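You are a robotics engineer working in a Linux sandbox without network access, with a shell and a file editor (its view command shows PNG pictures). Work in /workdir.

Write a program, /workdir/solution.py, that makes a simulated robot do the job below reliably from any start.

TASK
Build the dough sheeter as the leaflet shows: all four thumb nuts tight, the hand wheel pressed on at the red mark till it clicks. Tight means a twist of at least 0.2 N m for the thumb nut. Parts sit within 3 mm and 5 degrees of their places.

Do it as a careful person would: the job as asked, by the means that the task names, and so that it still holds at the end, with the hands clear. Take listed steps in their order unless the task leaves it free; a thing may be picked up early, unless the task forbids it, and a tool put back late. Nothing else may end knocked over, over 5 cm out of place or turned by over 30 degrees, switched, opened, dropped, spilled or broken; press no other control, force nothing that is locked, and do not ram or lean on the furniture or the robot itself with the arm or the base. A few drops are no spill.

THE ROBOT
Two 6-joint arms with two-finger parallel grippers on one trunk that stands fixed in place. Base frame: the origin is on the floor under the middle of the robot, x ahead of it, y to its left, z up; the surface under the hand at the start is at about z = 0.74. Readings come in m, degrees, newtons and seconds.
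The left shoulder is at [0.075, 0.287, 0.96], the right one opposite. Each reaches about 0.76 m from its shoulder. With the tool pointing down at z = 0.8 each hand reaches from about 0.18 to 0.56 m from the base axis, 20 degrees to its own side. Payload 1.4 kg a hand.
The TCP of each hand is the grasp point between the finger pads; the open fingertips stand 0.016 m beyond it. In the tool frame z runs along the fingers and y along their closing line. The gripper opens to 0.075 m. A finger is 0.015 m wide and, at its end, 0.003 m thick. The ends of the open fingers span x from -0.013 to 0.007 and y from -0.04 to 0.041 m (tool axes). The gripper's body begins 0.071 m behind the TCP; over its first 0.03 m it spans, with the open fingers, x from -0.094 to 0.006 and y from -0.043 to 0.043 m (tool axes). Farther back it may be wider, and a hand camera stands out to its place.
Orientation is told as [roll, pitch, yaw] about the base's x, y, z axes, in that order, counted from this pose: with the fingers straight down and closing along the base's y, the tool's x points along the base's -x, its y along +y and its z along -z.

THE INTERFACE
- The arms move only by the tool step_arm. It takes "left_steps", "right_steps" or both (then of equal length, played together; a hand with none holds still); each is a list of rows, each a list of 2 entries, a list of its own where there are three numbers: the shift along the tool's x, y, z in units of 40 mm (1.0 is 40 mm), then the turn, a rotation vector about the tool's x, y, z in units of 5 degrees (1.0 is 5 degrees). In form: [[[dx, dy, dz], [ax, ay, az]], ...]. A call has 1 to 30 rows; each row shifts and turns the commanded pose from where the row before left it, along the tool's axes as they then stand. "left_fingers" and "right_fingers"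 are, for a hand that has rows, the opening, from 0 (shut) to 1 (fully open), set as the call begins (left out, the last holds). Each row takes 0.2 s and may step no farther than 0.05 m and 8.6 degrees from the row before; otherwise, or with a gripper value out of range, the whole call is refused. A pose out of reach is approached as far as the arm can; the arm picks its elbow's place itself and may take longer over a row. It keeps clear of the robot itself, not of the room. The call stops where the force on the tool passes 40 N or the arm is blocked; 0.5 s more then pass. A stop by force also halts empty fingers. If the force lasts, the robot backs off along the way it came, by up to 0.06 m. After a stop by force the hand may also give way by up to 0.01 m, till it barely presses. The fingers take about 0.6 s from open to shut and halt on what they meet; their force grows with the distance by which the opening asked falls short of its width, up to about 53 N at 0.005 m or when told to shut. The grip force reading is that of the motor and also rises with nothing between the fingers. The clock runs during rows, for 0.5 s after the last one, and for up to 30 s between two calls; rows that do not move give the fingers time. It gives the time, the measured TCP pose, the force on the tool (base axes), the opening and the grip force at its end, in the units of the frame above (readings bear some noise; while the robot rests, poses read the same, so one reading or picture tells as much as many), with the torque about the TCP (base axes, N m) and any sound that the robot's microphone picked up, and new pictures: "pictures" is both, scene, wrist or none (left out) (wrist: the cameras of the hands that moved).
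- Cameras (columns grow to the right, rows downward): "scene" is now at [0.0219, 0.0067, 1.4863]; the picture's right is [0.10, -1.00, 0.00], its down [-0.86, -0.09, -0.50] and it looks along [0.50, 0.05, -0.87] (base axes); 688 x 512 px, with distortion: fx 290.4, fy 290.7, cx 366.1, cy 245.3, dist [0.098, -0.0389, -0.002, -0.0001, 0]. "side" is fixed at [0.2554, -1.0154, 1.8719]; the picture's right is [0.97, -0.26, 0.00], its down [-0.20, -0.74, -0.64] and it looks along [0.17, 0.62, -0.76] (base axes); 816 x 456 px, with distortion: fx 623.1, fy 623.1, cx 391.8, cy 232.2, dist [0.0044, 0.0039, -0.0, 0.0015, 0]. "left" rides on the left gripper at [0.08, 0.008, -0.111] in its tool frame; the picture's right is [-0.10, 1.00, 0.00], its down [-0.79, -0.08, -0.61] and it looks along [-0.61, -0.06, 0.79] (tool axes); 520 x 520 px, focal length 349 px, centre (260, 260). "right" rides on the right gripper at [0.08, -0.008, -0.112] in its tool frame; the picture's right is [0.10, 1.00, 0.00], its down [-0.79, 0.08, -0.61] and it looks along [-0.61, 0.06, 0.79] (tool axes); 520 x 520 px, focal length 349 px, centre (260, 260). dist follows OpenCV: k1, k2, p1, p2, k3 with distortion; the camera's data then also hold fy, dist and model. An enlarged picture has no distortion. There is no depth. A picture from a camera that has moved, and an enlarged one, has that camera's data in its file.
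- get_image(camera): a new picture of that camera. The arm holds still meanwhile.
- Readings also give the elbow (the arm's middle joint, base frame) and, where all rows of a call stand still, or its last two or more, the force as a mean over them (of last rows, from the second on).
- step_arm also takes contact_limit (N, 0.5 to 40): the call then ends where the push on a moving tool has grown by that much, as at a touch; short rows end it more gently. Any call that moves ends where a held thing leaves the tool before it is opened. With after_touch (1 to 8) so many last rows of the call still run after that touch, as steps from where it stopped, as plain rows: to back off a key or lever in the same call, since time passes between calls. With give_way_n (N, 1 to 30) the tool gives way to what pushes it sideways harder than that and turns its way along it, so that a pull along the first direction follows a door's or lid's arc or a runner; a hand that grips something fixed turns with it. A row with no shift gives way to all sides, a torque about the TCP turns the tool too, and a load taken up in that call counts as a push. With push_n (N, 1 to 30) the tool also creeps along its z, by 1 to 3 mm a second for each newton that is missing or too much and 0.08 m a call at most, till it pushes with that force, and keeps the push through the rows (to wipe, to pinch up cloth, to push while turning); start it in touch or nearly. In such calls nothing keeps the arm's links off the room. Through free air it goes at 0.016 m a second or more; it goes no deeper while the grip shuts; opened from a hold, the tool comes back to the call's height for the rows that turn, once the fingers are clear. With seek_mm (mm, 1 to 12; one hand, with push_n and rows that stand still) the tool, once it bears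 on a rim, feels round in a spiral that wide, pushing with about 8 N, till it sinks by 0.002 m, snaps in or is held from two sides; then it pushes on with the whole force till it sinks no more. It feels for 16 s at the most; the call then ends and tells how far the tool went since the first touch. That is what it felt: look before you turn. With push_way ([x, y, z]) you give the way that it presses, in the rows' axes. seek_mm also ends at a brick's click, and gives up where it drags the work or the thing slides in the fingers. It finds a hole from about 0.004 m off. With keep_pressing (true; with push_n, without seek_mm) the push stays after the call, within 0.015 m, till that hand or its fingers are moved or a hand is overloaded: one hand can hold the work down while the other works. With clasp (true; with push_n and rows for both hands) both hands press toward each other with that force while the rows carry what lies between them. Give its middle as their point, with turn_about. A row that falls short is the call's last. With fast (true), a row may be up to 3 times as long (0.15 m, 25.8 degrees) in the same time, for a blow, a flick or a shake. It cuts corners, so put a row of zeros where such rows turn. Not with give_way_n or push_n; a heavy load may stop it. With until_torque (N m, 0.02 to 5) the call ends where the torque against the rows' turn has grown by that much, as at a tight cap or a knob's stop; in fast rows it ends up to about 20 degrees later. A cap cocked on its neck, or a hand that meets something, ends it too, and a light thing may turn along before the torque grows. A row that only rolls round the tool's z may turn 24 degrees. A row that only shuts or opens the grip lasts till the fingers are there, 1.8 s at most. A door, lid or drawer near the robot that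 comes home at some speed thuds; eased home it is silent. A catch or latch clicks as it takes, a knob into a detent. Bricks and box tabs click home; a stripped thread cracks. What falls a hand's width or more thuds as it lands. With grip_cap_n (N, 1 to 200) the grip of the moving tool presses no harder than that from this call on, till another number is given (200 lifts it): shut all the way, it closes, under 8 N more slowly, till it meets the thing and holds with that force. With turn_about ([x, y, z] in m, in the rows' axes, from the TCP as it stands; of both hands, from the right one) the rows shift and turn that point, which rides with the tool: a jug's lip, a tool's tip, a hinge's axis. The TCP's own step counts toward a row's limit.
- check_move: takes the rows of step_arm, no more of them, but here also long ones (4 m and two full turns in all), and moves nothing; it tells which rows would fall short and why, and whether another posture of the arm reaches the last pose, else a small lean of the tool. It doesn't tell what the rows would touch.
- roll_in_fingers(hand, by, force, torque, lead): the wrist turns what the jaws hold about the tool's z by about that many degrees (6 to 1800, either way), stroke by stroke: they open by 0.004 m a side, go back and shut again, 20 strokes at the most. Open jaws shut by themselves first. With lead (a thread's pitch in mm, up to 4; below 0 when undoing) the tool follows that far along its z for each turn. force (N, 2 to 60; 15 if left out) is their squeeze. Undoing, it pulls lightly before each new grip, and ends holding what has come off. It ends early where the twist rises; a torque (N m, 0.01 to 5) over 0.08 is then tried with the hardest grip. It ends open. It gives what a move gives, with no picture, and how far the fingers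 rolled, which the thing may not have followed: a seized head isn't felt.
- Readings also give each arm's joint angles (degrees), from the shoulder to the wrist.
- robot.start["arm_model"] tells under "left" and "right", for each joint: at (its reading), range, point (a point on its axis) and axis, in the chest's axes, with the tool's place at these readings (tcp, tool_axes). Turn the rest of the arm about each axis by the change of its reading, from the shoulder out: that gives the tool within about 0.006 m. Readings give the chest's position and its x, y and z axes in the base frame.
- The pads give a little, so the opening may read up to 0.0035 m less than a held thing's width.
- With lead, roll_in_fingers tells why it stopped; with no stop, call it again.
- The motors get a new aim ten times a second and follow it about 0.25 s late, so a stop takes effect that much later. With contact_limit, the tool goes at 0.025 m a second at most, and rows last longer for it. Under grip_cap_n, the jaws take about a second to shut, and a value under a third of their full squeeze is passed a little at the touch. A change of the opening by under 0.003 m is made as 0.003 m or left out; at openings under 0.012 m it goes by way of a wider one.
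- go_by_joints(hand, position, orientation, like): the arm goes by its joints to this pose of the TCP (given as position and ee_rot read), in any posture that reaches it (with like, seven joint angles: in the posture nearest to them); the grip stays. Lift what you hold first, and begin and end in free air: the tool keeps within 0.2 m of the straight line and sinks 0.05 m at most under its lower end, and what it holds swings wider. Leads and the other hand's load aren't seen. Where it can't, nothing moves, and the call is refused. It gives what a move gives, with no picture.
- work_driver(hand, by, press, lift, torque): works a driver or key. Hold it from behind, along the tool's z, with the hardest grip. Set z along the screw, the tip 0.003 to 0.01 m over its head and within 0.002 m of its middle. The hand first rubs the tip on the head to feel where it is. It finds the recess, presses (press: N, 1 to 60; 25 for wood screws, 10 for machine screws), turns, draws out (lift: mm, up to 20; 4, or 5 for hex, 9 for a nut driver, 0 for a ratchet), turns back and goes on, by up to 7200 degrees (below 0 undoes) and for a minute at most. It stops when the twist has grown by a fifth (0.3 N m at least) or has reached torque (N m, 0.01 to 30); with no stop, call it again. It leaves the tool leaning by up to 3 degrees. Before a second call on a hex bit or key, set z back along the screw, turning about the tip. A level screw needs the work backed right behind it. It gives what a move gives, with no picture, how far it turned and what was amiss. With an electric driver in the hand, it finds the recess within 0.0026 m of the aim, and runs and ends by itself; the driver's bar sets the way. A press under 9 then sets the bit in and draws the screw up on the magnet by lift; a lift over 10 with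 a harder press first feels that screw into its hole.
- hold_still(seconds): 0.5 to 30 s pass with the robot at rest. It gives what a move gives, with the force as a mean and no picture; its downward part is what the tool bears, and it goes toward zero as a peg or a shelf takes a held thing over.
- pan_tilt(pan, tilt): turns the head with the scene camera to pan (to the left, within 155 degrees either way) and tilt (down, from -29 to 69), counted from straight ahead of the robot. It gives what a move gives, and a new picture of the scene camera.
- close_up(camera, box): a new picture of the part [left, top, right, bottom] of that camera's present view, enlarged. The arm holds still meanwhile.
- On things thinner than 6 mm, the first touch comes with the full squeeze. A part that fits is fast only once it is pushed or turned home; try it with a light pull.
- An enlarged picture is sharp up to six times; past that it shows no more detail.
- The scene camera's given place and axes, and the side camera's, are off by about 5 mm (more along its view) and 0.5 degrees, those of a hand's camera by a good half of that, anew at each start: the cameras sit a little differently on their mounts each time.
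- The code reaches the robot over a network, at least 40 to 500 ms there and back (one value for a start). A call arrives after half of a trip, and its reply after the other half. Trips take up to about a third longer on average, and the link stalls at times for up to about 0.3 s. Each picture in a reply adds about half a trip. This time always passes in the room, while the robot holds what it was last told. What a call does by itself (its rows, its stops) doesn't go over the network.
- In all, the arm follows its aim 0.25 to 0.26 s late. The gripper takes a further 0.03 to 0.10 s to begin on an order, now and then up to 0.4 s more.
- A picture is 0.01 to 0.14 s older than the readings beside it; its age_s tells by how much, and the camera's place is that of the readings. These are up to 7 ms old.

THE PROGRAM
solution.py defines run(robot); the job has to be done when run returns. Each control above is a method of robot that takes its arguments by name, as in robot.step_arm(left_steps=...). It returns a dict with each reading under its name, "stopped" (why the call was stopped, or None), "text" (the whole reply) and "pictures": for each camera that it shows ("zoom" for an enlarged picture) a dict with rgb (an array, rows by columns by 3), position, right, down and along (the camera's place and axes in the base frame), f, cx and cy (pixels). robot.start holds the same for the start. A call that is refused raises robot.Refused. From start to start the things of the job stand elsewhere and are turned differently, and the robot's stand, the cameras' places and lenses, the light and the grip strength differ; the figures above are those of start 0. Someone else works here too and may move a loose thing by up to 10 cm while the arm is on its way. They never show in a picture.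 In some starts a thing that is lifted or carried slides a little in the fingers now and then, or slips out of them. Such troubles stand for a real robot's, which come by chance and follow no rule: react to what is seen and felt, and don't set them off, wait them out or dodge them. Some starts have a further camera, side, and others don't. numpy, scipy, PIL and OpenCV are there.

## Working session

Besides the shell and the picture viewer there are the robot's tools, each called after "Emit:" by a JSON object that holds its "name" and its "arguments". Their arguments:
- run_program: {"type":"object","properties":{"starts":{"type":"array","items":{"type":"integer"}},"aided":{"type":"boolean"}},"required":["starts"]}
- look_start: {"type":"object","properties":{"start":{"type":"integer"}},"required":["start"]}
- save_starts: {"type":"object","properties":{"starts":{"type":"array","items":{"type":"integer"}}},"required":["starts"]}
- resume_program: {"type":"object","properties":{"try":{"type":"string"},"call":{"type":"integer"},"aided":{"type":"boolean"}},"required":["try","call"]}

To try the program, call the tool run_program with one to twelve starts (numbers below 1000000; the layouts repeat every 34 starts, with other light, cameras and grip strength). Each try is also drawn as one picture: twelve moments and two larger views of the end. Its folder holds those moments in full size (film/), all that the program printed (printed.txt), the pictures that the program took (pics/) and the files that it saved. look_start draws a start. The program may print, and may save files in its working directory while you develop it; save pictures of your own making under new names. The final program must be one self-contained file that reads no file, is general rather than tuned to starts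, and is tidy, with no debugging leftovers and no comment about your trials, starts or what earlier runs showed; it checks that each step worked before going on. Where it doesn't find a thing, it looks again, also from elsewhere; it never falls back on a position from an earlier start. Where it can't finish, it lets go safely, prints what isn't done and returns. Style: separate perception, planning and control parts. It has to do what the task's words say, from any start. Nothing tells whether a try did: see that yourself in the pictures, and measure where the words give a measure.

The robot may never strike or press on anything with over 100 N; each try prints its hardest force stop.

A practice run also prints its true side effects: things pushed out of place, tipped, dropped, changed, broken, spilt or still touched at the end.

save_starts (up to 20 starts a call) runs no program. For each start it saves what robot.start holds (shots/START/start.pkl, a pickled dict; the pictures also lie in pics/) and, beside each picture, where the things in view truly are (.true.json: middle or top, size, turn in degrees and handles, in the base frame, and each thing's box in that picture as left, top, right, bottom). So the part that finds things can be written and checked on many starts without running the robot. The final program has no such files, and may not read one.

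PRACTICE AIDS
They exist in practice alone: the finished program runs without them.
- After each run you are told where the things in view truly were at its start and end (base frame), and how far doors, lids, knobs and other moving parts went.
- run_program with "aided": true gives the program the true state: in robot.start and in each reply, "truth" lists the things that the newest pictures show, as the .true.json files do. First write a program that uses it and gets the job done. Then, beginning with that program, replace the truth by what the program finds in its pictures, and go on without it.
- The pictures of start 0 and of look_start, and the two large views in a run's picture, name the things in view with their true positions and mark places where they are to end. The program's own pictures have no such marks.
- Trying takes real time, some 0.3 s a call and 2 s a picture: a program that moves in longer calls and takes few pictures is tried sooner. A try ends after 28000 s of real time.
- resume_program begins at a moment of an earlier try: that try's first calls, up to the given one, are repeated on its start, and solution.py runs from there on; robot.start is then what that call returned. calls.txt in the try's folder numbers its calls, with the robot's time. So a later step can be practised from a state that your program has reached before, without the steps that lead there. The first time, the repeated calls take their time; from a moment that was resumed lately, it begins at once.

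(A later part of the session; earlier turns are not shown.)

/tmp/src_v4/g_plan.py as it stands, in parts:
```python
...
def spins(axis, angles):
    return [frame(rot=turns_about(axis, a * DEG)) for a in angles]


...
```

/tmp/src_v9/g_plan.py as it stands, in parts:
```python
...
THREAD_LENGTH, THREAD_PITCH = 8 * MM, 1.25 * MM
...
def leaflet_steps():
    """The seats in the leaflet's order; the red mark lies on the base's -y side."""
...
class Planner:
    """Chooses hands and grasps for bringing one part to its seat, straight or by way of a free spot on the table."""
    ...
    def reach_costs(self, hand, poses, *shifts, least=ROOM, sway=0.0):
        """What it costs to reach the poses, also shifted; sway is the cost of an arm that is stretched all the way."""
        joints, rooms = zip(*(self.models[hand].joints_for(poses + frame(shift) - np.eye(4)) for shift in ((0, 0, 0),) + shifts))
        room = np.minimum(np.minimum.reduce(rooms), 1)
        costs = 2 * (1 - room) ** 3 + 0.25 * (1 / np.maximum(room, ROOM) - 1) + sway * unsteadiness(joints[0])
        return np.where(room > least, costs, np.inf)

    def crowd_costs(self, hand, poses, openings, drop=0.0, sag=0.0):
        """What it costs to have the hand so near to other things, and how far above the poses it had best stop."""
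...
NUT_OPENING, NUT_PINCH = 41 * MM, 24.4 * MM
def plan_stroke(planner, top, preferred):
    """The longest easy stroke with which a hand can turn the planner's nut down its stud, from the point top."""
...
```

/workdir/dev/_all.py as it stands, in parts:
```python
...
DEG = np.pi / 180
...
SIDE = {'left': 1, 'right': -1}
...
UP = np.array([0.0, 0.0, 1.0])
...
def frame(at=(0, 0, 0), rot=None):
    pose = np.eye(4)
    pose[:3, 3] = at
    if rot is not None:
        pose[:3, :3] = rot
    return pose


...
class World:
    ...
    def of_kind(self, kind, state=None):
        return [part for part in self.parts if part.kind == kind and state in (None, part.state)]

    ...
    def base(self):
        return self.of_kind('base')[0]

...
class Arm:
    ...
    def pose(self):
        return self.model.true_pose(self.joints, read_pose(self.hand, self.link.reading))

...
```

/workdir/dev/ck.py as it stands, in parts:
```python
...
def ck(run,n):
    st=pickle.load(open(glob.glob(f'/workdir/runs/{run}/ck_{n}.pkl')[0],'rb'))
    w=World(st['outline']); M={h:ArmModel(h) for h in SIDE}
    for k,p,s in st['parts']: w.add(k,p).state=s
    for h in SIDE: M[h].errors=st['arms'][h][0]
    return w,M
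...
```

```bash
cd /workdir; cat dev/harness.py dev/ck.py dev/p1.py; sed -n 1125,1182p runs/039_start15/log.txt | cut -c1-330 | grep -v glide
```

```text
import os
os.environ['OMP_NUM_THREADS']=os.environ['OPENBLAS_NUM_THREADS']='1'
from core import *
import core, traceback
cv2.setNumThreads(1)
LOG=open('log.txt','a',buffering=1); N=dict(calls=0,looks=0)
TRUTH=[]
def log(*a): print(*a,file=LOG)
def f(v,k=1,n=1): return '['+' '.join('%.*f'%(n,x*k) for x in np.ravel(v))+']'
def tw(t): return f(t[:3],1e3)+f(t[3:],1/DEG)
SEEN={}
def watch(T):
    for name in {t['name'] for t in T}:
        new=[t for t in T if t['name']==name]; old=SEEN.setdefault(name,[]); left=list(range(len(old))); rest=[]
        for t in new:
            k=min(left,key=lambda k:np.linalg.norm(np.subtract(old[k]['centre'],t['centre'])),default=None)
            if k is not None and np.linalg.norm(np.subtract(old[k]['centre'],t['centre']))<0.0025: left.remove(k)
            else: rest.append(t)
        for t in rest:
            k=min(left,key=lambda k:np.linalg.norm(np.subtract(old[k]['centre'],t['centre'])),default=None)
            if k is None or len(old)<KIT.get(KIND.get(name),1): old.append(t); continue
            left.remove(k); w=N.get('job'); held=w and any(a.part and a.part.kind==KIND.get(name) for a in w.arms.values())
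            if not held: log('   MOVED',name,f(old[k]['centre'],1e3,0),'->',f(t['centre'],1e3,0),'yaw',old[k]['yaw'],t['yaw'],'tilt',t.get('tilt'))
            old[k]=t
_call=Link.call
def call(self,control,**a):
    t0=time.time()
    try: r=_call(self,control,**a)
    except Setback as e: log('REFUSED',e); raise
    N['calls']+=1
    if r.get('truth') and control=='get_image': TRUTH[:]=r['truth']
    if r.get('truth') and control=='close_up':
        for t in r['truth']: TRUTH[:]=[u for u in TRUTH if u['name']!=t['name'] or np.linalg.norm(np.subtract(u['centre'],t['centre']))>0.004]+[t]
    if r.get('truth'): watch(r['truth'])
    if control not in('get_image','close_up','pan_tilt'):
        h=a.get('hand') or ('right' if 'right_steps' in a else 'left'); o=' '.join('%s=%s'%('f' if 'fingers' in k else k,round(v*75,1) if 'fingers' in k else v) for k,v in a.items() if 'steps' not in k and v is not None and k!='push_way')
        log('  #%d %.0fs(%.0f) %s n%d'%(N['calls'],r['time_s'],time.time()-t0,h[0],len(a.get(h+'_steps',()))),f(r[h+'_position'],1e3),f(r[h+'_ee_rot']),'F',f(r[h+'_wrist_force'],1,0),'T',f(r[h+'_torque'],1,2),'w%.1f g%.0f'%(r[h+'_gripper_width']*1e3,r[h+'_grasp_force']),o or '',r['stopped'] or '',
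            {k:v for k,v in r.items() if not k.startswith(('left_','right_','chest','head','stopped','left joints','right joints')) and k not in('stopped','text','time_s','pictures','truth')} or '')
        open('texts.txt','a').write('#%d %s\n'%(N['calls'],r['text']))
    return r
Link.call=call
_glide=Arm.glide
def glide(self,pose,*a,**k):
    t0=twist_between(self.pose,pose); r=_glide(self,pose,*a,**k); log('     glide',tw(t0),'left',tw(twist_between(self.pose,pose))); return r
Arm.glide=glide
_look=Workshop.look
def look(self,arm,focus=None,*a,**k):
    N['job']=self; p0=arm.pose; g0=arm.grip; f0=focus.pose if focus else None
    v=_look(self,arm,focus,*a,**k); N['looks']+=1
    s='  look%d %s ok%d tool%s'%(N['looks'],arm.hand[0],N.pop('learnt',0),tw(twist_between(p0,arm.pose)))
    if arm.part: s+=' grip%.2f%s'%(v.shares[arm.part],tw(twist_between(g0,arm.grip)))
    if focus: s+=' focus%.2f%s'%(v.shares.get(focus,-1),tw(twist_between(f0,focus.pose)))
    P=arm.part or focus or N.get('last')
    if P is not None and TRUTH and not isinstance(P,dict):
        c=carry(arm.pose@arm.grip if arm.part else P.pose,(P.shape.low+P.shape.high)/2)
        T=[t for t in TRUTH if KIND.get(t['name'])==P.kind]
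        if T: t=min(T,key=lambda t:np.linalg.norm(t['centre']-c)); s+=' EST-TRUE%s ray%s'%(f(c-t['centre'],1e3),f(unit(c-v.pose[:3,3]),1,2))+(' tilt%s'%t['tilt'] if t.get('tilt') else '')
    N['last']=P
    if P is not None and not arm.part and not focus: s+=' last%.2f'%v.shares.get(P,-1)
    s+=' B%.2f'%v.base_share
    log(s,'low:',' '.join('%s%.2f'%(p.kind[:3],x) for p,x in v.shares.items() if x<0.5))
    B=[p.body for p in self.world.standing()]; H=[(arm.part.shape,v.pose@inverse(arm.eye.mount)@arm.grip)] if arm.part else []
    im=draw(v,B,H); im=draw(v,H,(),im=im,col=(255,0,255)) if H else im
    os.makedirs('ov',exist_ok=True); cv2.imwrite('ov/%03d.jpg'%N['looks'],im[...,::-1])
    if N.get('second'):
        u=N.pop('second'); im=draw(u,B,H); im=draw(u,H,B,im=im,col=(255,0,255)); im[cv2.resize(u.blind.astype(np.uint8),None,fx=2,fy=2)>0]//=2; cv2.imwrite('ov/h%03d.jpg'%N['looks'],im[...,::-1])
    return v
Workshop.look=look
_hv=Workshop.head_view
def hv(self,p,half):
    v=_hv(self,p,half)
    if half<0.25: N['second']=v
    return v
Workshop.head_view=hv
_lt=Hunt.look_through
def lt(self,survey):
    t0=time.time(); N['hunts']=N.get('hunts',0)+1
    if len(self.surveys)==0: self.tag=N['hunts']; self.hints=[g.pose for g in self.guesses]
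    _lt(self,survey)
    T=[t for t in TRUTH if KIND.get(t['name'])==self.kind]
    def near(g):
        if not T: return ''
        c=self.middle(g.pose); t=min(T,key=lambda t:np.linalg.norm(t['centre']-c)); return ' EST-TRUE%s tilt%s'%(f(c-t['centre'],1e3),t.get('tilt'))
    log('  HUNT%d %s views%d %.0fs found%d'%(self.tag,self.kind,len(self.surveys),time.time()-t0,self.found()))
    for g in self.guesses[:3]: log('     %s%.0f'%('*' if g is self.lead() else ' ',g.score),f(g.shares,1,2),f(self.middle(g.pose),1e3,0),'up',f(g.pose[2,:3],1,2),near(g))
    pickle.dump(dict(kind=self.kind,last=self.last,known=[([k for k in SHAPES if SHAPES[k] is s][0],p) for s,p in self.known],hints=self.hints,outline=survey.outline,truth=T,
        surveys=[[dict(jpg=cv2.imencode('.png',v.rgb)[1],f=v.f,centre=v.centre,pose=v.pose,blind=np.packbits(v.blind)) for v in s.views] for s in self.surveys]),open('hunt%02d.pkl'%self.tag,'wb'))
Hunt.look_through=lt
_learn=ArmModel.learn
def learn(self,q,expected,seen,cov):
    w=N['job']; a=w.arms[self.hand]
    if not N.get('byhead'):
      with open('looks.pkl','ab') as fh: pickle.dump((self.hand,q,expected,seen,cov,a.part.kind if a.part else None,a.eye.mount,self.chain(q).tool,N['looks']+1),fh)
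    _learn(self,q,expected,seen,cov); N['learnt']=N.get('learnt',0)+1
ArmModel.learn=learn
_lb=HandEye.locate_by
def lb(self,view,second,body,others):
    p0=view.pose; N['byhead']=1; pivot=frame(body[1][:3,3]); ray=unit((pivot-second.pose)[:3,3])
    free=fit_edges([second],[body],others,pivot,[.003]*3+[.015]*3,spreads=(8,4,2,1.3)); d=(free.motion@pivot-pivot)[:3,3]
    _lb(self,view,second,body,others); N['byhead']=0; m=view.pose@inverse(p0)
    log('     head',tw(twist_between(pivot,m@pivot)),'free',f(d,1e3),'along %.1f'%(d@ray*1e3),'share %.2f'%second.share([(body[0],free.motion@body[1])],others),'hand B%.2f'%view.base_share,'c%.1f'%(self.model.errors[23]*1e3))
HandEye.locate_by=lb
def traced(name):
    C=Workshop if hasattr(Workshop,name) else Job; fn=getattr(C,name)
    def g(self,*a,**k):
        log(name.upper(),*[x.hand if isinstance(x,Arm) else x.kind+f(x.at,1e3,0) if isinstance(x,Part) else x.name if isinstance(x,Seat) else 'cost%.1f drop%.0f final%d grasp%s'%(x.cost,x.drop*1e3,x.final,f(x.grasp.pose[:3,3],1e3,0)+f(x.grasp.pose[:3,2],1,2)) if isinstance(x,Leg) else 'pull %s cost%.1f %dN way%s z%s'%(x.hand,x.cost,x.press,f(x.way,1e3,0),f(x.start[:3,2],1,2)) if isinstance(x,Pull) else '' for x in a])
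        try: return fn(self,*a,**k)
        except Setback as e: log('SETBACK in',name,e); raise
        except Exception as e: log('SETBACK EXC',traceback.format_exc()); raise
    setattr(C,name,g)
for n in ('take','put_down','lower_onto','complete','calibrate','drag','screw_down','press_on','withdraw','survey','hunt','check_seated','free','peck_around','ease','lay_aside'):
    if hasattr(Job,n): traced(n)
def save(w,tag):
    st=dict(outline=w.world.outline,parts=[(p.kind,p.pose,p.state) for p in w.world.parts],N={k:v for k,v in N.items() if k not in('last','job','second')},head=w.head,
        arms={h:(a.model.errors,a.model.covariance,a.eye.told,a.eye.mount,a.calibrated,w.world.parts.index(a.part) if a.part else None,a.grip) for h,a in w.arms.items()},legs={h:a.leg and (tuple(a.leg._replace(grasp=tuple(a.leg.grasp)))) for h,a in w.arms.items()})
    st['head']=(w.head.whole.__dict__,w.head.error); pickle.dump(st,open('ck_%s.pkl'%tag,'wb')); log('CHECKPOINT',tag,'call',N['calls'])
def load(robot,path):
    st=pickle.load(open(path,'rb')); N.update(st['N'])
    s0=pickle.load(open('/workdir/shots/0/start.pkl','rb'))
    class R0: start=s0
    w=Job(R0); w.link.robot=robot
    w.link.reading=robot.start if 'left_position' in robot.start else None
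    if w.link.reading is None: w.link.call('hold_still',seconds=0.5)
    w.world.outline=st['outline']; w.head.whole=View.__new__(View); w.head.whole.__dict__,w.head.error=st['head']
    for k,p,s in st['parts']: w.world.add(k,p).state=s
    for h,a in w.arms.items():
        a.model.errors,a.model.covariance,a.eye.told,a.eye.mount,a.calibrated,i,a.grip=st['arms'][h]; a.part=None if i is None else w.world.parts[i]
        if len(a.model.errors)==23: a.model.errors=np.r_[a.model.errors,0]; a.model.covariance=block_diag(a.model.covariance,0.003**2)
        l=st.get('legs',{}).get(h)
        if l: a.leg=Leg(*l); a.leg=a.leg._replace(grasp=Grasp(*a.leg.grasp))
    return w
def snap(w,name,at=None,half=0.16):
    whole=View(w.link.call('get_image',camera='scene')['pictures']['scene']); at=w.world.base.at+[0,0,.05] if at is None else at
    hf=half*whole.f/0.8*whole.size/whole.size[0]*1.3; m=whole.project(at)
    z=w.link.call('close_up',camera='scene',box=[int(v) for v in np.r_[m-hf,m+hf]])['pictures']['zoom']; cv2.imwrite(name+'.jpg',z['rgb'][...,::-1])

_survey=Workshop.survey
def survey(self,*a):
    _survey(self,*a); log('WORLD missing',self.world.unseen(),[(p.kind[:3],p.state[0],f(p.at,1e3,0)) for p in self.world.parts if p.state!='mounted'])
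Workshop.survey=survey
def play(w,first=0,last=18):
    t0=time.time()
    for i,st in list(enumerate(leaflet_steps()))[first:last]:
        save(w,i)
        if not w.complete(st): print('FAILED',i,st.name); break
    else: save(w,i+1); print('ALL DONE')
    try: w.withdraw()
    except Setback as e: print('withdraw',e)
    snap(w,'end'); print('calls',N['calls'],'real %.0f s'%(time.time()-t0))
from core import *
def ck(run,n):
    st=pickle.load(open(glob.glob(f'/workdir/runs/{run}/ck_{n}.pkl')[0],'rb'))
    w=World(st['outline']); M={h:ArmModel(h) for h in SIDE}
    for k,p,s in st['parts']: w.add(k,p).state=s
    for h in SIDE: M[h].errors=st['arms'][h][0]
    return w,M
def plot(w,extra=(),name='/tmp/a.png'):
    im=np.full((760,1400,3),255,np.uint8); P=lambda p:np.rint(np.c_[(0.88-p[:,1])*1000,(0.98-p[:,0])*1000]).astype(np.int32)
    cv2.polylines(im,[P(w.outline)],True,(0,0,0))
    for p in w.standing():
        s=carry(p.pose,p.shape.skin); o=np.argsort(s[:,2]); s=s[o]; u=P(s); ok=(u>=0).all(1)&(u<(1400,760)).all(1); c=np.clip((s[:,2]-.74)/.13,0,1)
        for d in((0,0),(0,1),(1,0),(1,1)): im[np.minimum(u[ok,1]+d[0],759),np.minimum(u[ok,0]+d[1],1399)]=np.c_[200-200*c,200-150*c,120+135*c][ok]
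    for pts,col in extra:
        for u in P(np.atleast_2d(pts)): cv2.circle(im,tuple(map(int,u)),2,col,-1)
    cv2.imwrite(name,im)
from core import *
W=pickle.load(open('/tmp/worlds.pkl','rb'))
def world(s):
    w=World(np.array([(0.2,-0.6),(0.2,0.75),(0.95,0.75),(0.95,-0.6)],np.float32))
    f=sorted(glob.glob(f'/workdir/runs/*_start{s}/world.pkl'))
    if f: w.outline,L=pickle.load(open(f[-1],'rb'))
    else: L=W[s] if s in W else truth(s)
    for k,p in L:
        if k!='cradle': w.add(k,p)
    return w
if __name__=='__main__':
  for s in map(int,sys.argv[1:]):
    w=world(s); M={h:ArmModel(h) for h in SIDE}; out=[]; t0=time.time()
    for st in leaflet_steps():
        c=w.of_kind(st.kind,'loose')
        if not c:
            if st.kind!='nut': continue
            c=[w.add('nut',flat(0.3,0.2,0))]
        legs=[(Planner(w,M,p).next_leg(st),p) for p in c]
        leg,p=min(legs,key=lambda l:l[0].cost if l[0] else 99); o=st.kind[:3]+':'
        for k in range(7):
            if leg is None:
                P=Planner(w,M,p); t1=time.time(); pull=plan_pull(P)
                ah=any(np.isfinite(P.picks(h,p.pose)[0]).any() for h in SIDE)
                mv=plan_clearing(w,M,p,st,-np.inf if ah else pull.cost if pull else np.inf) if ah or pull is None or pull.cost>EASY_PULL else None
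                if mv: mv[0].pose=mv[1].goal; o+='{%s %s%.1f}'%(mv[0].kind,mv[1].hand[0],mv[1].cost); leg=Planner(w,M,p).next_leg(st); continue
                if pull is None or any(np.isfinite(P.picks(h,p.pose)[0]).any() for h in SIDE):
                    mv=None
                    if mv: mv[0].pose=mv[1].goal; o+='{%s %s%.1f}'%(mv[0].kind,mv[1].hand[0],mv[1].cost); continue
                    o+='NONE(%.2f,%.2f,%s%s)'%(*p.at[:2],'' if any(np.isfinite(P.picks(h,p.pose)[0]).any() for h in SIDE) else 'P','' if any(np.isfinite(P.mounts(h,st)[0]).any() for h in SIDE) else 'M'); p.pose=w.base.pose@st.poses[0]; break
                o+='<%s%.1f %dN %dmm %d° out%d %.0fs>'%(pull.hand[0],pull.cost,pull.press,np.linalg.norm(pull.way)*1e3,wrapped(yaw_of(pull.goal)-yaw_of(p.pose))/DEG,np.arccos(-pull.start[2,2])/DEG,time.time()-t1); p.pose=pull.goal
            else:
                p.pose=leg.goal; o+=leg.hand[0].upper()+('' if leg.grasp.firm else '*')
                if not leg.final: o+='@%d'%(w.inland(leg.goal[:3,3])*100)
                if leg.final: o+='%.1f'%leg.cost+('/%d'%round(np.arccos(min(leg.goal[2,2],1))/DEG) if st.kind=='board' else ''); break
            leg=Planner(w,M,p).next_leg(st)
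        p.state='mounted'
        if st.kind=='nut':
            k=plan_stroke(Planner(w,M,p),p.at,leg.hand if leg else None); o+='(NOSTROKE)' if k is None else '(%s%d t%d %.1f)'%(k.hand[0],round(k.angle/DEG),round(np.arccos(-k.start[2,2])/DEG),k.cost); p.pose=shifted(p.pose,-THREAD_LENGTH*UP)
        out.append(o)
    print(s,w.base.at[:2].round(2),' '.join(out),'%.0fs'%(time.time()-t0),flush=True)
LAY_ASIDE right
   MOVED roller guard [448 71 873] -> [449 71 862] yaw -91.0 -90.0 tilt 0
  #743 1376s(4) r n7 [422.4 -46.4 935.5] [5.3 -23.6 90.0] F [-1 -1 0] T [0.02 0.00 0.01] w25.8 g51   {'stops so far': '1, the hardest at 42 N'}
PUT_DOWN right 
  #744 1380s(5) r n17 [292.4 -139.2 784.5] [0.3 -19.8 32.8] F [-1 -1 1] T [0.02 0.02 0.00] w25.8 g51   {'stops so far': '1, the hardest at 42 N'}
  look202 r ok1 tool[0.4 -1.5 -0.6][-0.3 -0.1 -0.2] grip0.73[0.6 0.0 -0.3][-0.2 3.3 0.1] EST-TRUE[-15.4 -207.9 33.0] ray[0.69 0.46 -0.55] B0.89 low: 
  #746 1383s(3) r n5 [291.6 -133.0 755.3] [0.7 -23.8 32.7] F [0 0 -0] T [-0.01 0.01 0.02] w25.8 g51 contact_limit=20  {'stops so far': '1, the hardest at 42 N'}
  look203 r ok1 tool[0.0 -0.2 -0.3][-0.0 0.0 -0.0] grip0.81[0.0 -0.0 -0.0][-0.0 -0.0 0.0] EST-TRUE[-15.9 -201.7 4.9] ray[0.72 0.49 -0.49] B0.93 low: 
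  #748 1386s(2) r n4 [292.1 -132.9 751.0] [0.6 -23.9 32.7] F [-3 -2 8] T [-0.09 -0.04 -0.04] w25.8 g51 contact_limit=15  {'stops so far': '1, the hardest at 42 N'}
  #749 1387s(2) r n1 [290.8 -129.8 751.3] [1.6 -24.0 32.5] F [-6 -1 15] T [-0.28 -0.13 -0.13] w41.4 g0 f=41.3  {'stops so far': '1, the hardest at 42 N'}
  #750 1389s(2) r n7 [292.5 -131.8 801.4] [0.5 -24.4 32.9] F [1 1 -0] T [0.03 0.00 0.01] w41.8 g0   {'stops so far': '1, the hardest at 42 N'}
  #751 1394s(5) r n22 [70.3 -495.7 1005.0] [-0.2 -1.4 -87.4] F [1 -1 -1] T [-0.01 -0.01 0.00] w41.8 g0   {'stops so far': '1, the hardest at 42 N'}
SURVEY thumb nut 2
WORLD missing {} [('lea', 'l', '[708 132 745]'), ('bas', 'l', '[460 68 740]'), ('whe', 'l', '[727 -219 740]'), ('nut', 'l', '[302 -130 740]'), ('nut', 'l', '[306 -17 740]'), ('nut', 'l', '[327 70 740]'), ('cra', 'l', '[468 298 740]')]
TAKE right nut[306 -17 740] cost0.4 drop1 final1 grasp[-1 0 21][0.17 0.00 -0.98]
  #760 1407s(5) r n29 [298.9 -23.1 831.0] [3.0 -8.1 77.2] F [-1 -1 -0] T [0.00 0.03 0.08] w41.8 g0 f=40.2  {'stops so far': '1, the hardest at 42 N'}
  look204 r ok1 tool[0.1 -0.6 0.3][-0.0 -0.0 0.0] focus0.86[-0.1 0.5 0.0][-0.0 -0.0 -0.0] EST-TRUE[-11.2 -88.3 0.0] ray[0.09 0.49 -0.87] B0.89 low: 
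  #762 1410s(2) r n7 [299.6 -21.9 776.0] [3.0 -8.2 77.1] F [-0 -0 1] T [-0.02 0.00 -0.01] w41.8 g0   {'stops so far': '1, the hardest at 42 N'}
  look205 r ok1 tool[-0.1 0.2 -0.4][-0.0 -0.0 0.1] focus0.91[0.1 0.2 0.0][0.0 0.0 -0.0] EST-TRUE[-11.1 -88.1 0.0] ray[0.11 0.62 -0.78] B0.88 low: 
  #764 1412s(1) r n5 [299.0 -21.8 759.7] [3.1 -8.1 77.2] F [0 0 1] T [0.00 0.01 0.01] w41.8 g0   {'stops so far': '1, the hardest at 42 N'}
  #765 1414s(1) r n1 [299.5 -22.0 759.3] [3.1 -8.1 77.1] F [0 -0 1] T [0.02 -0.01 0.01] w25.3 g51 f=0.0  {'stops so far': '1, the hardest at 42 N'}
  #766 1416s(3) r n7 [299.6 -22.0 807.4] [3.1 -8.0 77.2] F [-1 0 -0] T [-0.02 -0.02 0.00] w25.3 g51   {'stops so far': '1, the hardest at 42 N'}
  look206 r ok1 tool[0.1 -0.4 -0.2][-0.1 0.0 0.0] grip0.88[0.1 0.2 0.2][-0.1 -0.0 0.0] EST-TRUE[-11.1 -88.1 47.4] ray[0.12 0.67 -0.74] B0.88 low: 
LOWER_ONTO right thumb nut 2 cost0.4 drop1 final1 grasp[-1 0 21][0.17 0.00 -0.98]
  #768 1422s(8) r n26 [420.3 -41.4 900.0] [-1.5 -6.1 -12.1] F [0 -0 0] T [0.01 0.05 -0.02] w25.1 g51   {'stops so far': '1, the hardest at 42 N'}
  look207 r ok1 tool[-0.6 0.9 -0.1][0.1 0.1 0.1] grip0.77[-0.4 -0.2 0.7][0.3 -2.4 -0.1] EST-TRUE[113.3 -108.3 140.0] ray[0.66 -0.11 -0.74] B0.60 low: gua0.16 dri0.38
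  #770 1424s(2) r n1 [422.0 -42.2 891.7] [-1.7 -4.6 -12.5] F [-1 -0 -0] T [-0.03 0.03 -0.04] w25.1 g51   {'stops so far': '1, the hardest at 42 N'}
  #771 1426s(1) r n1 [423.1 -41.5 892.0] [-1.4 -4.2 -12.7] F [-1 -1 -2] T [0.01 -0.02 0.02] w25.1 g51   {'stops so far': '1, the hardest at 42 N'}
  #772 1427s(1) r n1 [422.0 -41.5 891.8] [-1.6 -4.1 -12.6] F [2 1 -0] T [-0.01 0.03 0.01] w25.1 g51   {'stops so far': '1, the hardest at 42 N'}
  look208 r ok1 tool[0.2 -0.3 -0.1][-0.0 0.0 -0.0] grip0.85[-0.0 0.1 -0.0][-0.0 -0.2 0.0] EST-TRUE[114.8 -108.9 131.3] ray[0.64 -0.11 -0.76] B0.62 low: gua0.17 dri0.25
  #774 1429s(3) r n4 [422.5 -41.7 882.8] [-1.5 -4.2 -12.7] F [0 -0 -1] T [-0.03 -0.01 0.00] w25.1 g51 contact_limit=15  {'stops so far': '1, the hardest at 42 N'}
  look209 r ok1 tool[0.2 -0.2 0.1][0.0 -0.0 -0.0] grip0.87[-0.0 0.0 -0.0][-0.0 -0.1 0.0] EST-TRUE[115.7 -109.3 122.5] ray[0.64 -0.11 -0.76] B0.60 low: gua0.15 dri0.32
  #776 1431s(4) r n1 [422.6 -41.8 882.3] [-1.3 -3.7 -12.3] F [-0 0 0] T [0.04 0.00 -0.03] w33.1 g0 f=33.6  {'stops so far': '1, the hardest at 42 N'}
  #777 1434s(2) r n9 [423.0 -42.1 933.4] [-1.3 -3.7 -12.3] F [-1 -0 -0] T [0.00 0.00 -0.03] w33.1 g0   {'stops so far': '1, the hardest at 42 N'}
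  look210 r ok1 tool[0.2 0.2 -0.3][-0.0 -0.0 0.0] EST-TRUE[114.9 -108.9 120.0] ray[0.49 -0.08 -0.87] last0.85 B0.62 low: gua0.13
SCREW_DOWN nut[432 -37 860] thumb nut 2
SETBACK in screw_down no hand can turn the nut
WITHDRAW
  #779 1436s(2) r n4 [415.4 -47.3 946.4] [-1.3 -3.7 -12.3] F [3 2 0] T [-0.01 0.00 0.05] w33.1 g0   {'stops so far': '1, the hardest at 42 N'}
  #780 1442s(4) r n23 [70.9 -497.9 1004.1] [-0.1 -1.0 -87.0] F [2 -0 0] T [-0.01 0.07 0.00] w33.1 g0   {'stops so far': '1, the hardest at 42 N'}
SURVEY 
WORLD missing {} [('lea', 'l', '[708 132 745]'), ('bas', 'l', '[460 68 740]'), ('whe', 'l', '[727 -219 740]'), ('nut', 'l', '[302 -130 740]'), ('nut', 'l', '[327 70 740]'), ('cra', 'l', '[468 298 740]')]
SCREW_DOWN nut[432 -37 860] thumb nut 2
SETBACK in screw_down no hand can turn the nut
WITHDRAW
```

```bash
cd /workdir/dev; export OMP_NUM_THREADS=1 PYTHONPATH=.:$PYTHONPATH; sed -n 250,332p ../src/g_plan.py; cat > /tmp/t1.py <<'E'
from ck import *
w,M=ck('039_start15',14)
st=leaflet_steps()[14]
n=w.of_kind('nut','loose')[0]; n.pose=w.base.pose@st.poses[0]; n.state='mounted'
print([(p.kind,p.state,(p.at*1e3).round()) for p in w.parts])
P=Planner(w,M,n); top=n.at
print(plan_stroke(P,top,'right'))
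yaws=spins(2,range(0,-360,-10))
for hand,g in itertools.product(SIDE,P.grasps):
    poses=frame(top-THREAD_LENGTH*UP)@yaws@g.pose
    c=P.reach_costs(hand,poses,(THREAD_LENGTH+0.015)*UP,sway=2); rows=np.flatnonzero(np.isfinite(c)); d=c*0
    d[rows]=P.crowd_costs(hand,poses[rows],np.full(len(rows),NUT_OPENING))[0]
    print(hand[0],round(np.arccos(-g.pose[2,2])/DEG),''.join('.' if not np.isfinite(a) else 'x' if not np.isfinite(b) else str(min(9,int(a+b))) for a,b in zip(c,d)))
E
python3 /tmp/t1.py 2>&1 | grep -v Warn
```

```text
        costs = 2 * (1 - room) ** 3 + 0.25 * (1 / np.maximum(room, ROOM) - 1) + sway * unsteadiness(joints[0])
        return np.where(room > least, costs, np.inf)

    def crowd_costs(self, hand, poses, openings, drop=0.0, sag=0.0):
        """What it costs to have the hand so near to other things, and how far above the poses it had best stop."""
        costs, drops = np.full(len(poses), np.inf), np.zeros(len(poses))
        q = self.models[hand].joints_for(poses)[0]
        openings = np.minimum(openings, FULL_OPENING)
        for opening in np.unique(openings):
            for rows in np.array_split(np.flatnonzero(openings == opening), len(poses) // 200 + 1):
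                if len(rows):
                    lifts = np.maximum(self.terrain.hand_lifts(self.models[hand], q[rows], opening, sag=sag), 0)
                    each = np.where(lifts <= drop, Terrain.MARGIN_COSTS + lifts / 0.02, np.inf)
                    costs[rows], drops[rows] = each.min(1), lifts[np.arange(len(rows)), each.argmin(1)]
        return costs, drops

    def picks(self, hand, lying):
        """For each grasp, the cost of taking the part where it lies so, and the part's pose that this goes by."""
        alike = lying @ spins(2, range(0, 360, 15) if self.part.kind == 'nut' else [0])
        poses = alike[:, None] @ self.poses
        slope = np.abs(poses[..., 2, 1])
        costs = np.where(slope < 0.65, self.reach_costs(hand, poses, LIFT * UP, sway=1), np.inf)
        k, g = np.nonzero(np.isfinite(costs))
        costs[k, g] += self.crowd_costs(hand, poses[k, g], self.widths[g] + FINGER_GAP)[0]
        k, g = np.nonzero(np.isfinite(costs) & (slope > 0.1))
        above = frames(poses[k, g, :3, 3] + 0.025 * way_out(poses[k, g]), poses[k, g, :3, :3])
        costs[k, g] += self.crowd_costs(hand, above, self.widths[g] + FINGER_GAP)[0] + slope[k, g]
        return costs.min(0) + self.costs + self.grudges(hand), alike[costs.argmin(0)]

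    def grudges(self, hand):
        """Extra costs for grasps like those that have failed on this part."""
        costs = np.zeros(len(self.poses))
        for failed in self.part.failures:
            if failed.hand == hand:
                costs += 0.5 + 2.5 * (np.abs(self.poses - failed.grasp.pose)[:, :3, :3].max((1, 2)) < 0.15)
        return costs

    def mounts(self, hand, seat):
        """For each grasp, the cost of mounting the part by it, the pose that it gets, and the height to let it go at."""
        rises = np.tan(np.abs(seat.leans) * DEG) * BEARING_EDGE.get(seat.kind, 0)
        leaning = frames(np.outer(rises, UP), turns_about(0, seat.leans * DEG))
        goals = (self.world.base.pose @ seat.poses[:, None] @ leaning).reshape(-1, 4, 4)
        poses = goals[:, None] @ self.poses
        costs, drops = self.reach_costs(hand, poses, self.world.base.pose[:3, :3] @ seat.entry, sway=3), np.zeros(poses.shape[:2])
        costs += np.tile(0.1 * np.abs(seat.leans) + 0.004 * seat.leans ** 2, len(seat.poses))[:, None]
        costs[:, [not grasp.firm for grasp in self.grasps]] = np.inf
        k, g = np.nonzero(np.isfinite(costs))
        crowd, drops[k, g] = self.crowd_costs(hand, poses[k, g], self.widths[g] + RELEASE_GAP, seat.drop)
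        costs[k, g] += crowd
        best = costs.argmin(0)
        return costs.min(0), goals[best], drops[best, np.arange(len(best))]

    def free_spots(self):
        """Poses on the table at which the part would lie clear of other things, and what each costs for its nearness to
        them and to the table's edge."""
        shape, terrain = self.part.shape, self.terrain
        places = np.array(list(itertools.product(np.arange(0.2, 0.66, 0.015), np.arange(-0.5, 0.82, 0.015), [TABLE_Z])))
        places = places[(self.world.inland(places) > 0.02) & (terrain.maps[-1][terrain.cells(places)] < TABLE_Z)]
        spots = all_of(frames(places, np.eye(3)), spins(2, np.arange(0, 360, 22.5)))
        rim = thinned(shape.sparse_skin[shape.sparse_skin[:, 2] < shape.low[2] + 4 * MM], 150)
        corners = np.array(list(itertools.product(*zip(shape.low, shape.high))))
        rim, corners = (np.einsum('nij,kj->nki', spots[:, :3, :3], points) + spots[:, None, :3, 3] for points in (rim, corners))
        near = (terrain.maps[3:, terrain.cells(rim)] > TABLE_Z).any(2)
        costs = 0.8 * near.sum(0) + 12 * np.maximum(SAFE_INLAND - self.world.inland(spots[:, :3, 3]), 0)
        free = ~near[0] & (self.world.inland(corners).min(1) > 3 * MM)
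        return spots[free], costs[free]

    def tips(self, rot):
        """By which angles the part may be tipped when it is let go, and yet fall on the face that rot gives."""
        angles = (11,) if rot[2, 2] < 1 else (11, 22, 40, 50, 58, 65) if self.part.kind in ('wheel', 'board') else (11, 22)
        return 0, *angles, *(-angle for angle in angles)

    def lays(self, rot, tips=(0,)):
        """For each grasp, the cost and the pose with which the part can be laid on the table on the face that rot gives.

        It may be let go tipped by one of the angles tips.
        """
        kind = self.part.kind
        tipped = [(abs(tip), grounded(kind, turns_about(axis, tip * DEG) @ rot)) for tip in tips for axis in range(1 + bool(tip))]
        alike = SPOKES if kind == 'wheel' and rot[2, 2] == 1 else ALIKE[kind][::max(len(ALIKE[kind]) // 4, 1)]
        poses = all_of(np.array([pose for _, pose in tipped]), alike)
        tools, hand = poses[:, None] @ self.poses, hand_points('left', 50)
        hand = hand[(np.abs(hand[:, 1]) < 26 * MM) & (hand[:, 1] > 20 * MM) | (hand[:, 0] > 0.06)]
  c=P.reach_costs(hand,poses,(THREAD_LENGTH+0.015)*UP,sway=2); rows=np.flatnonzero(np.isfinite(c)); d=c*0
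[('leaflet', 'loose', array([708., 132., 745.])), ('base', 'loose', array([460.,  68., 740.])), ('guard', 'mounted', array([463.,  68., 850.])), ('drive', 'mounted', array([460.,  68., 825.])), ('plain', 'mounted', array([460.,  68., 780.])), ('board', 'mounted', array([516.,  68., 792.])), ('board', 'mounted', array([404.,  68., 792.])), ('wheel', 'loose', array([ 727., -219.,  740.])), ('block', 'mounted', array([461., 173., 752.])), ('block', 'mounted', array([460., -37., 752.])), ('block', 'mounted', array([461., 173., 796.])), ('block', 'mounted', array([460., -37., 796.])), ('clamp', 'mounted', array([461., 173., 832.])), ('clamp', 'mounted', array([460., -37., 832.])), ('spacer', 'mounted', array([460., -37., 788.])), ('spacer', 'mounted', array([461., 173., 788.])), ('nut', 'mounted', array([432., -37., 860.])), ('nut', 'loose', array([306., -17., 740.])), ('nut', 'loose', array([327.,  70., 740.])), ('nut', 'mounted', array([489., 173., 852.])), ('cradle', 'loose', array([468., 298., 740.]))]
None
l 20 ..............xxx...........xxx.....
l 10 ..............xxx...........xxxx....
l 0 ..............xxx............xxx....
l 10 xxxxxxxxxxxxxx...................xxx
l 18 xxxxxxxxxxxxxx..................xx4x
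l 25 xxxxxxxxxxxxx...................xx4x
l 31 xxxxxxxxxxxxx...................54xx
l 36 xxxxxxxxxxxxx...................x4xx
l 41 xxxxxxxxxxxxx...................x4xx
r 20 .....xxxxx...........xxxx...........
r 10 .....xxxxx...........xxxx...........
r 0 ..xxxxxxx............xxxxxxx........
r 10 xxxxxxxxx.............xxxxxxxxxxxxxx
r 18 xxxxxxx................xxxxxxxxxxx4x
r 25 xxxxxxx................xxxxxxxxxxx4x
r 31 xxxxxx..................xxxxxxxx44xx
r 36 xxxxxx..................xxxxxxxxx4xx
r 41 xxxxxx..................xxxxxxxxx4xx
```

```bash
cd /workdir; grep -n -E "SETBACK|HUNT |COMPLETE|DRAG|FREE|PECK|EASE|LAY|PUT|left the tool" runs/039_start6/log.txt | cut -c1-170 | sed -n '/clamp/,/guard/p'
```

```text
503:COMPLETE clamp bar away from the red mark
520:PUT_DOWN right 
572:SETBACK in check_seated the part is not in its seat
573:SETBACK in lower_onto the part is not in its seat
576:HUNT clamp[391 287 832]  clamp bar away from the red mark
589:EASE clamp[390 288 846] clamp bar away from the red mark 
603:SETBACK in take the hand does not get to the part
604:SETBACK in ease the hand does not get to the part
611:EASE clamp[390 288 845] clamp bar away from the red mark 
624:SETBACK in take the hand does not get to the part
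625:SETBACK in ease the hand does not get to the part
634:EASE clamp[390 287 845] clamp bar away from the red mark 
647:SETBACK in take the hand does not get to the part
648:SETBACK in ease the hand does not get to the part
657:EASE clamp[391 287 844] clamp bar away from the red mark 
670:SETBACK in take the hand does not get to the part
671:SETBACK in ease the hand does not get to the part
678:EASE clamp[391 287 844] clamp bar away from the red mark 
693:SETBACK in take the hand does not get to the part
694:SETBACK in ease the hand does not get to the part
700:HUNT clamp[391 287 845]  clamp bar away from the red mark
714:COMPLETE clamp bar at the red mark
757:COMPLETE roller guard
```

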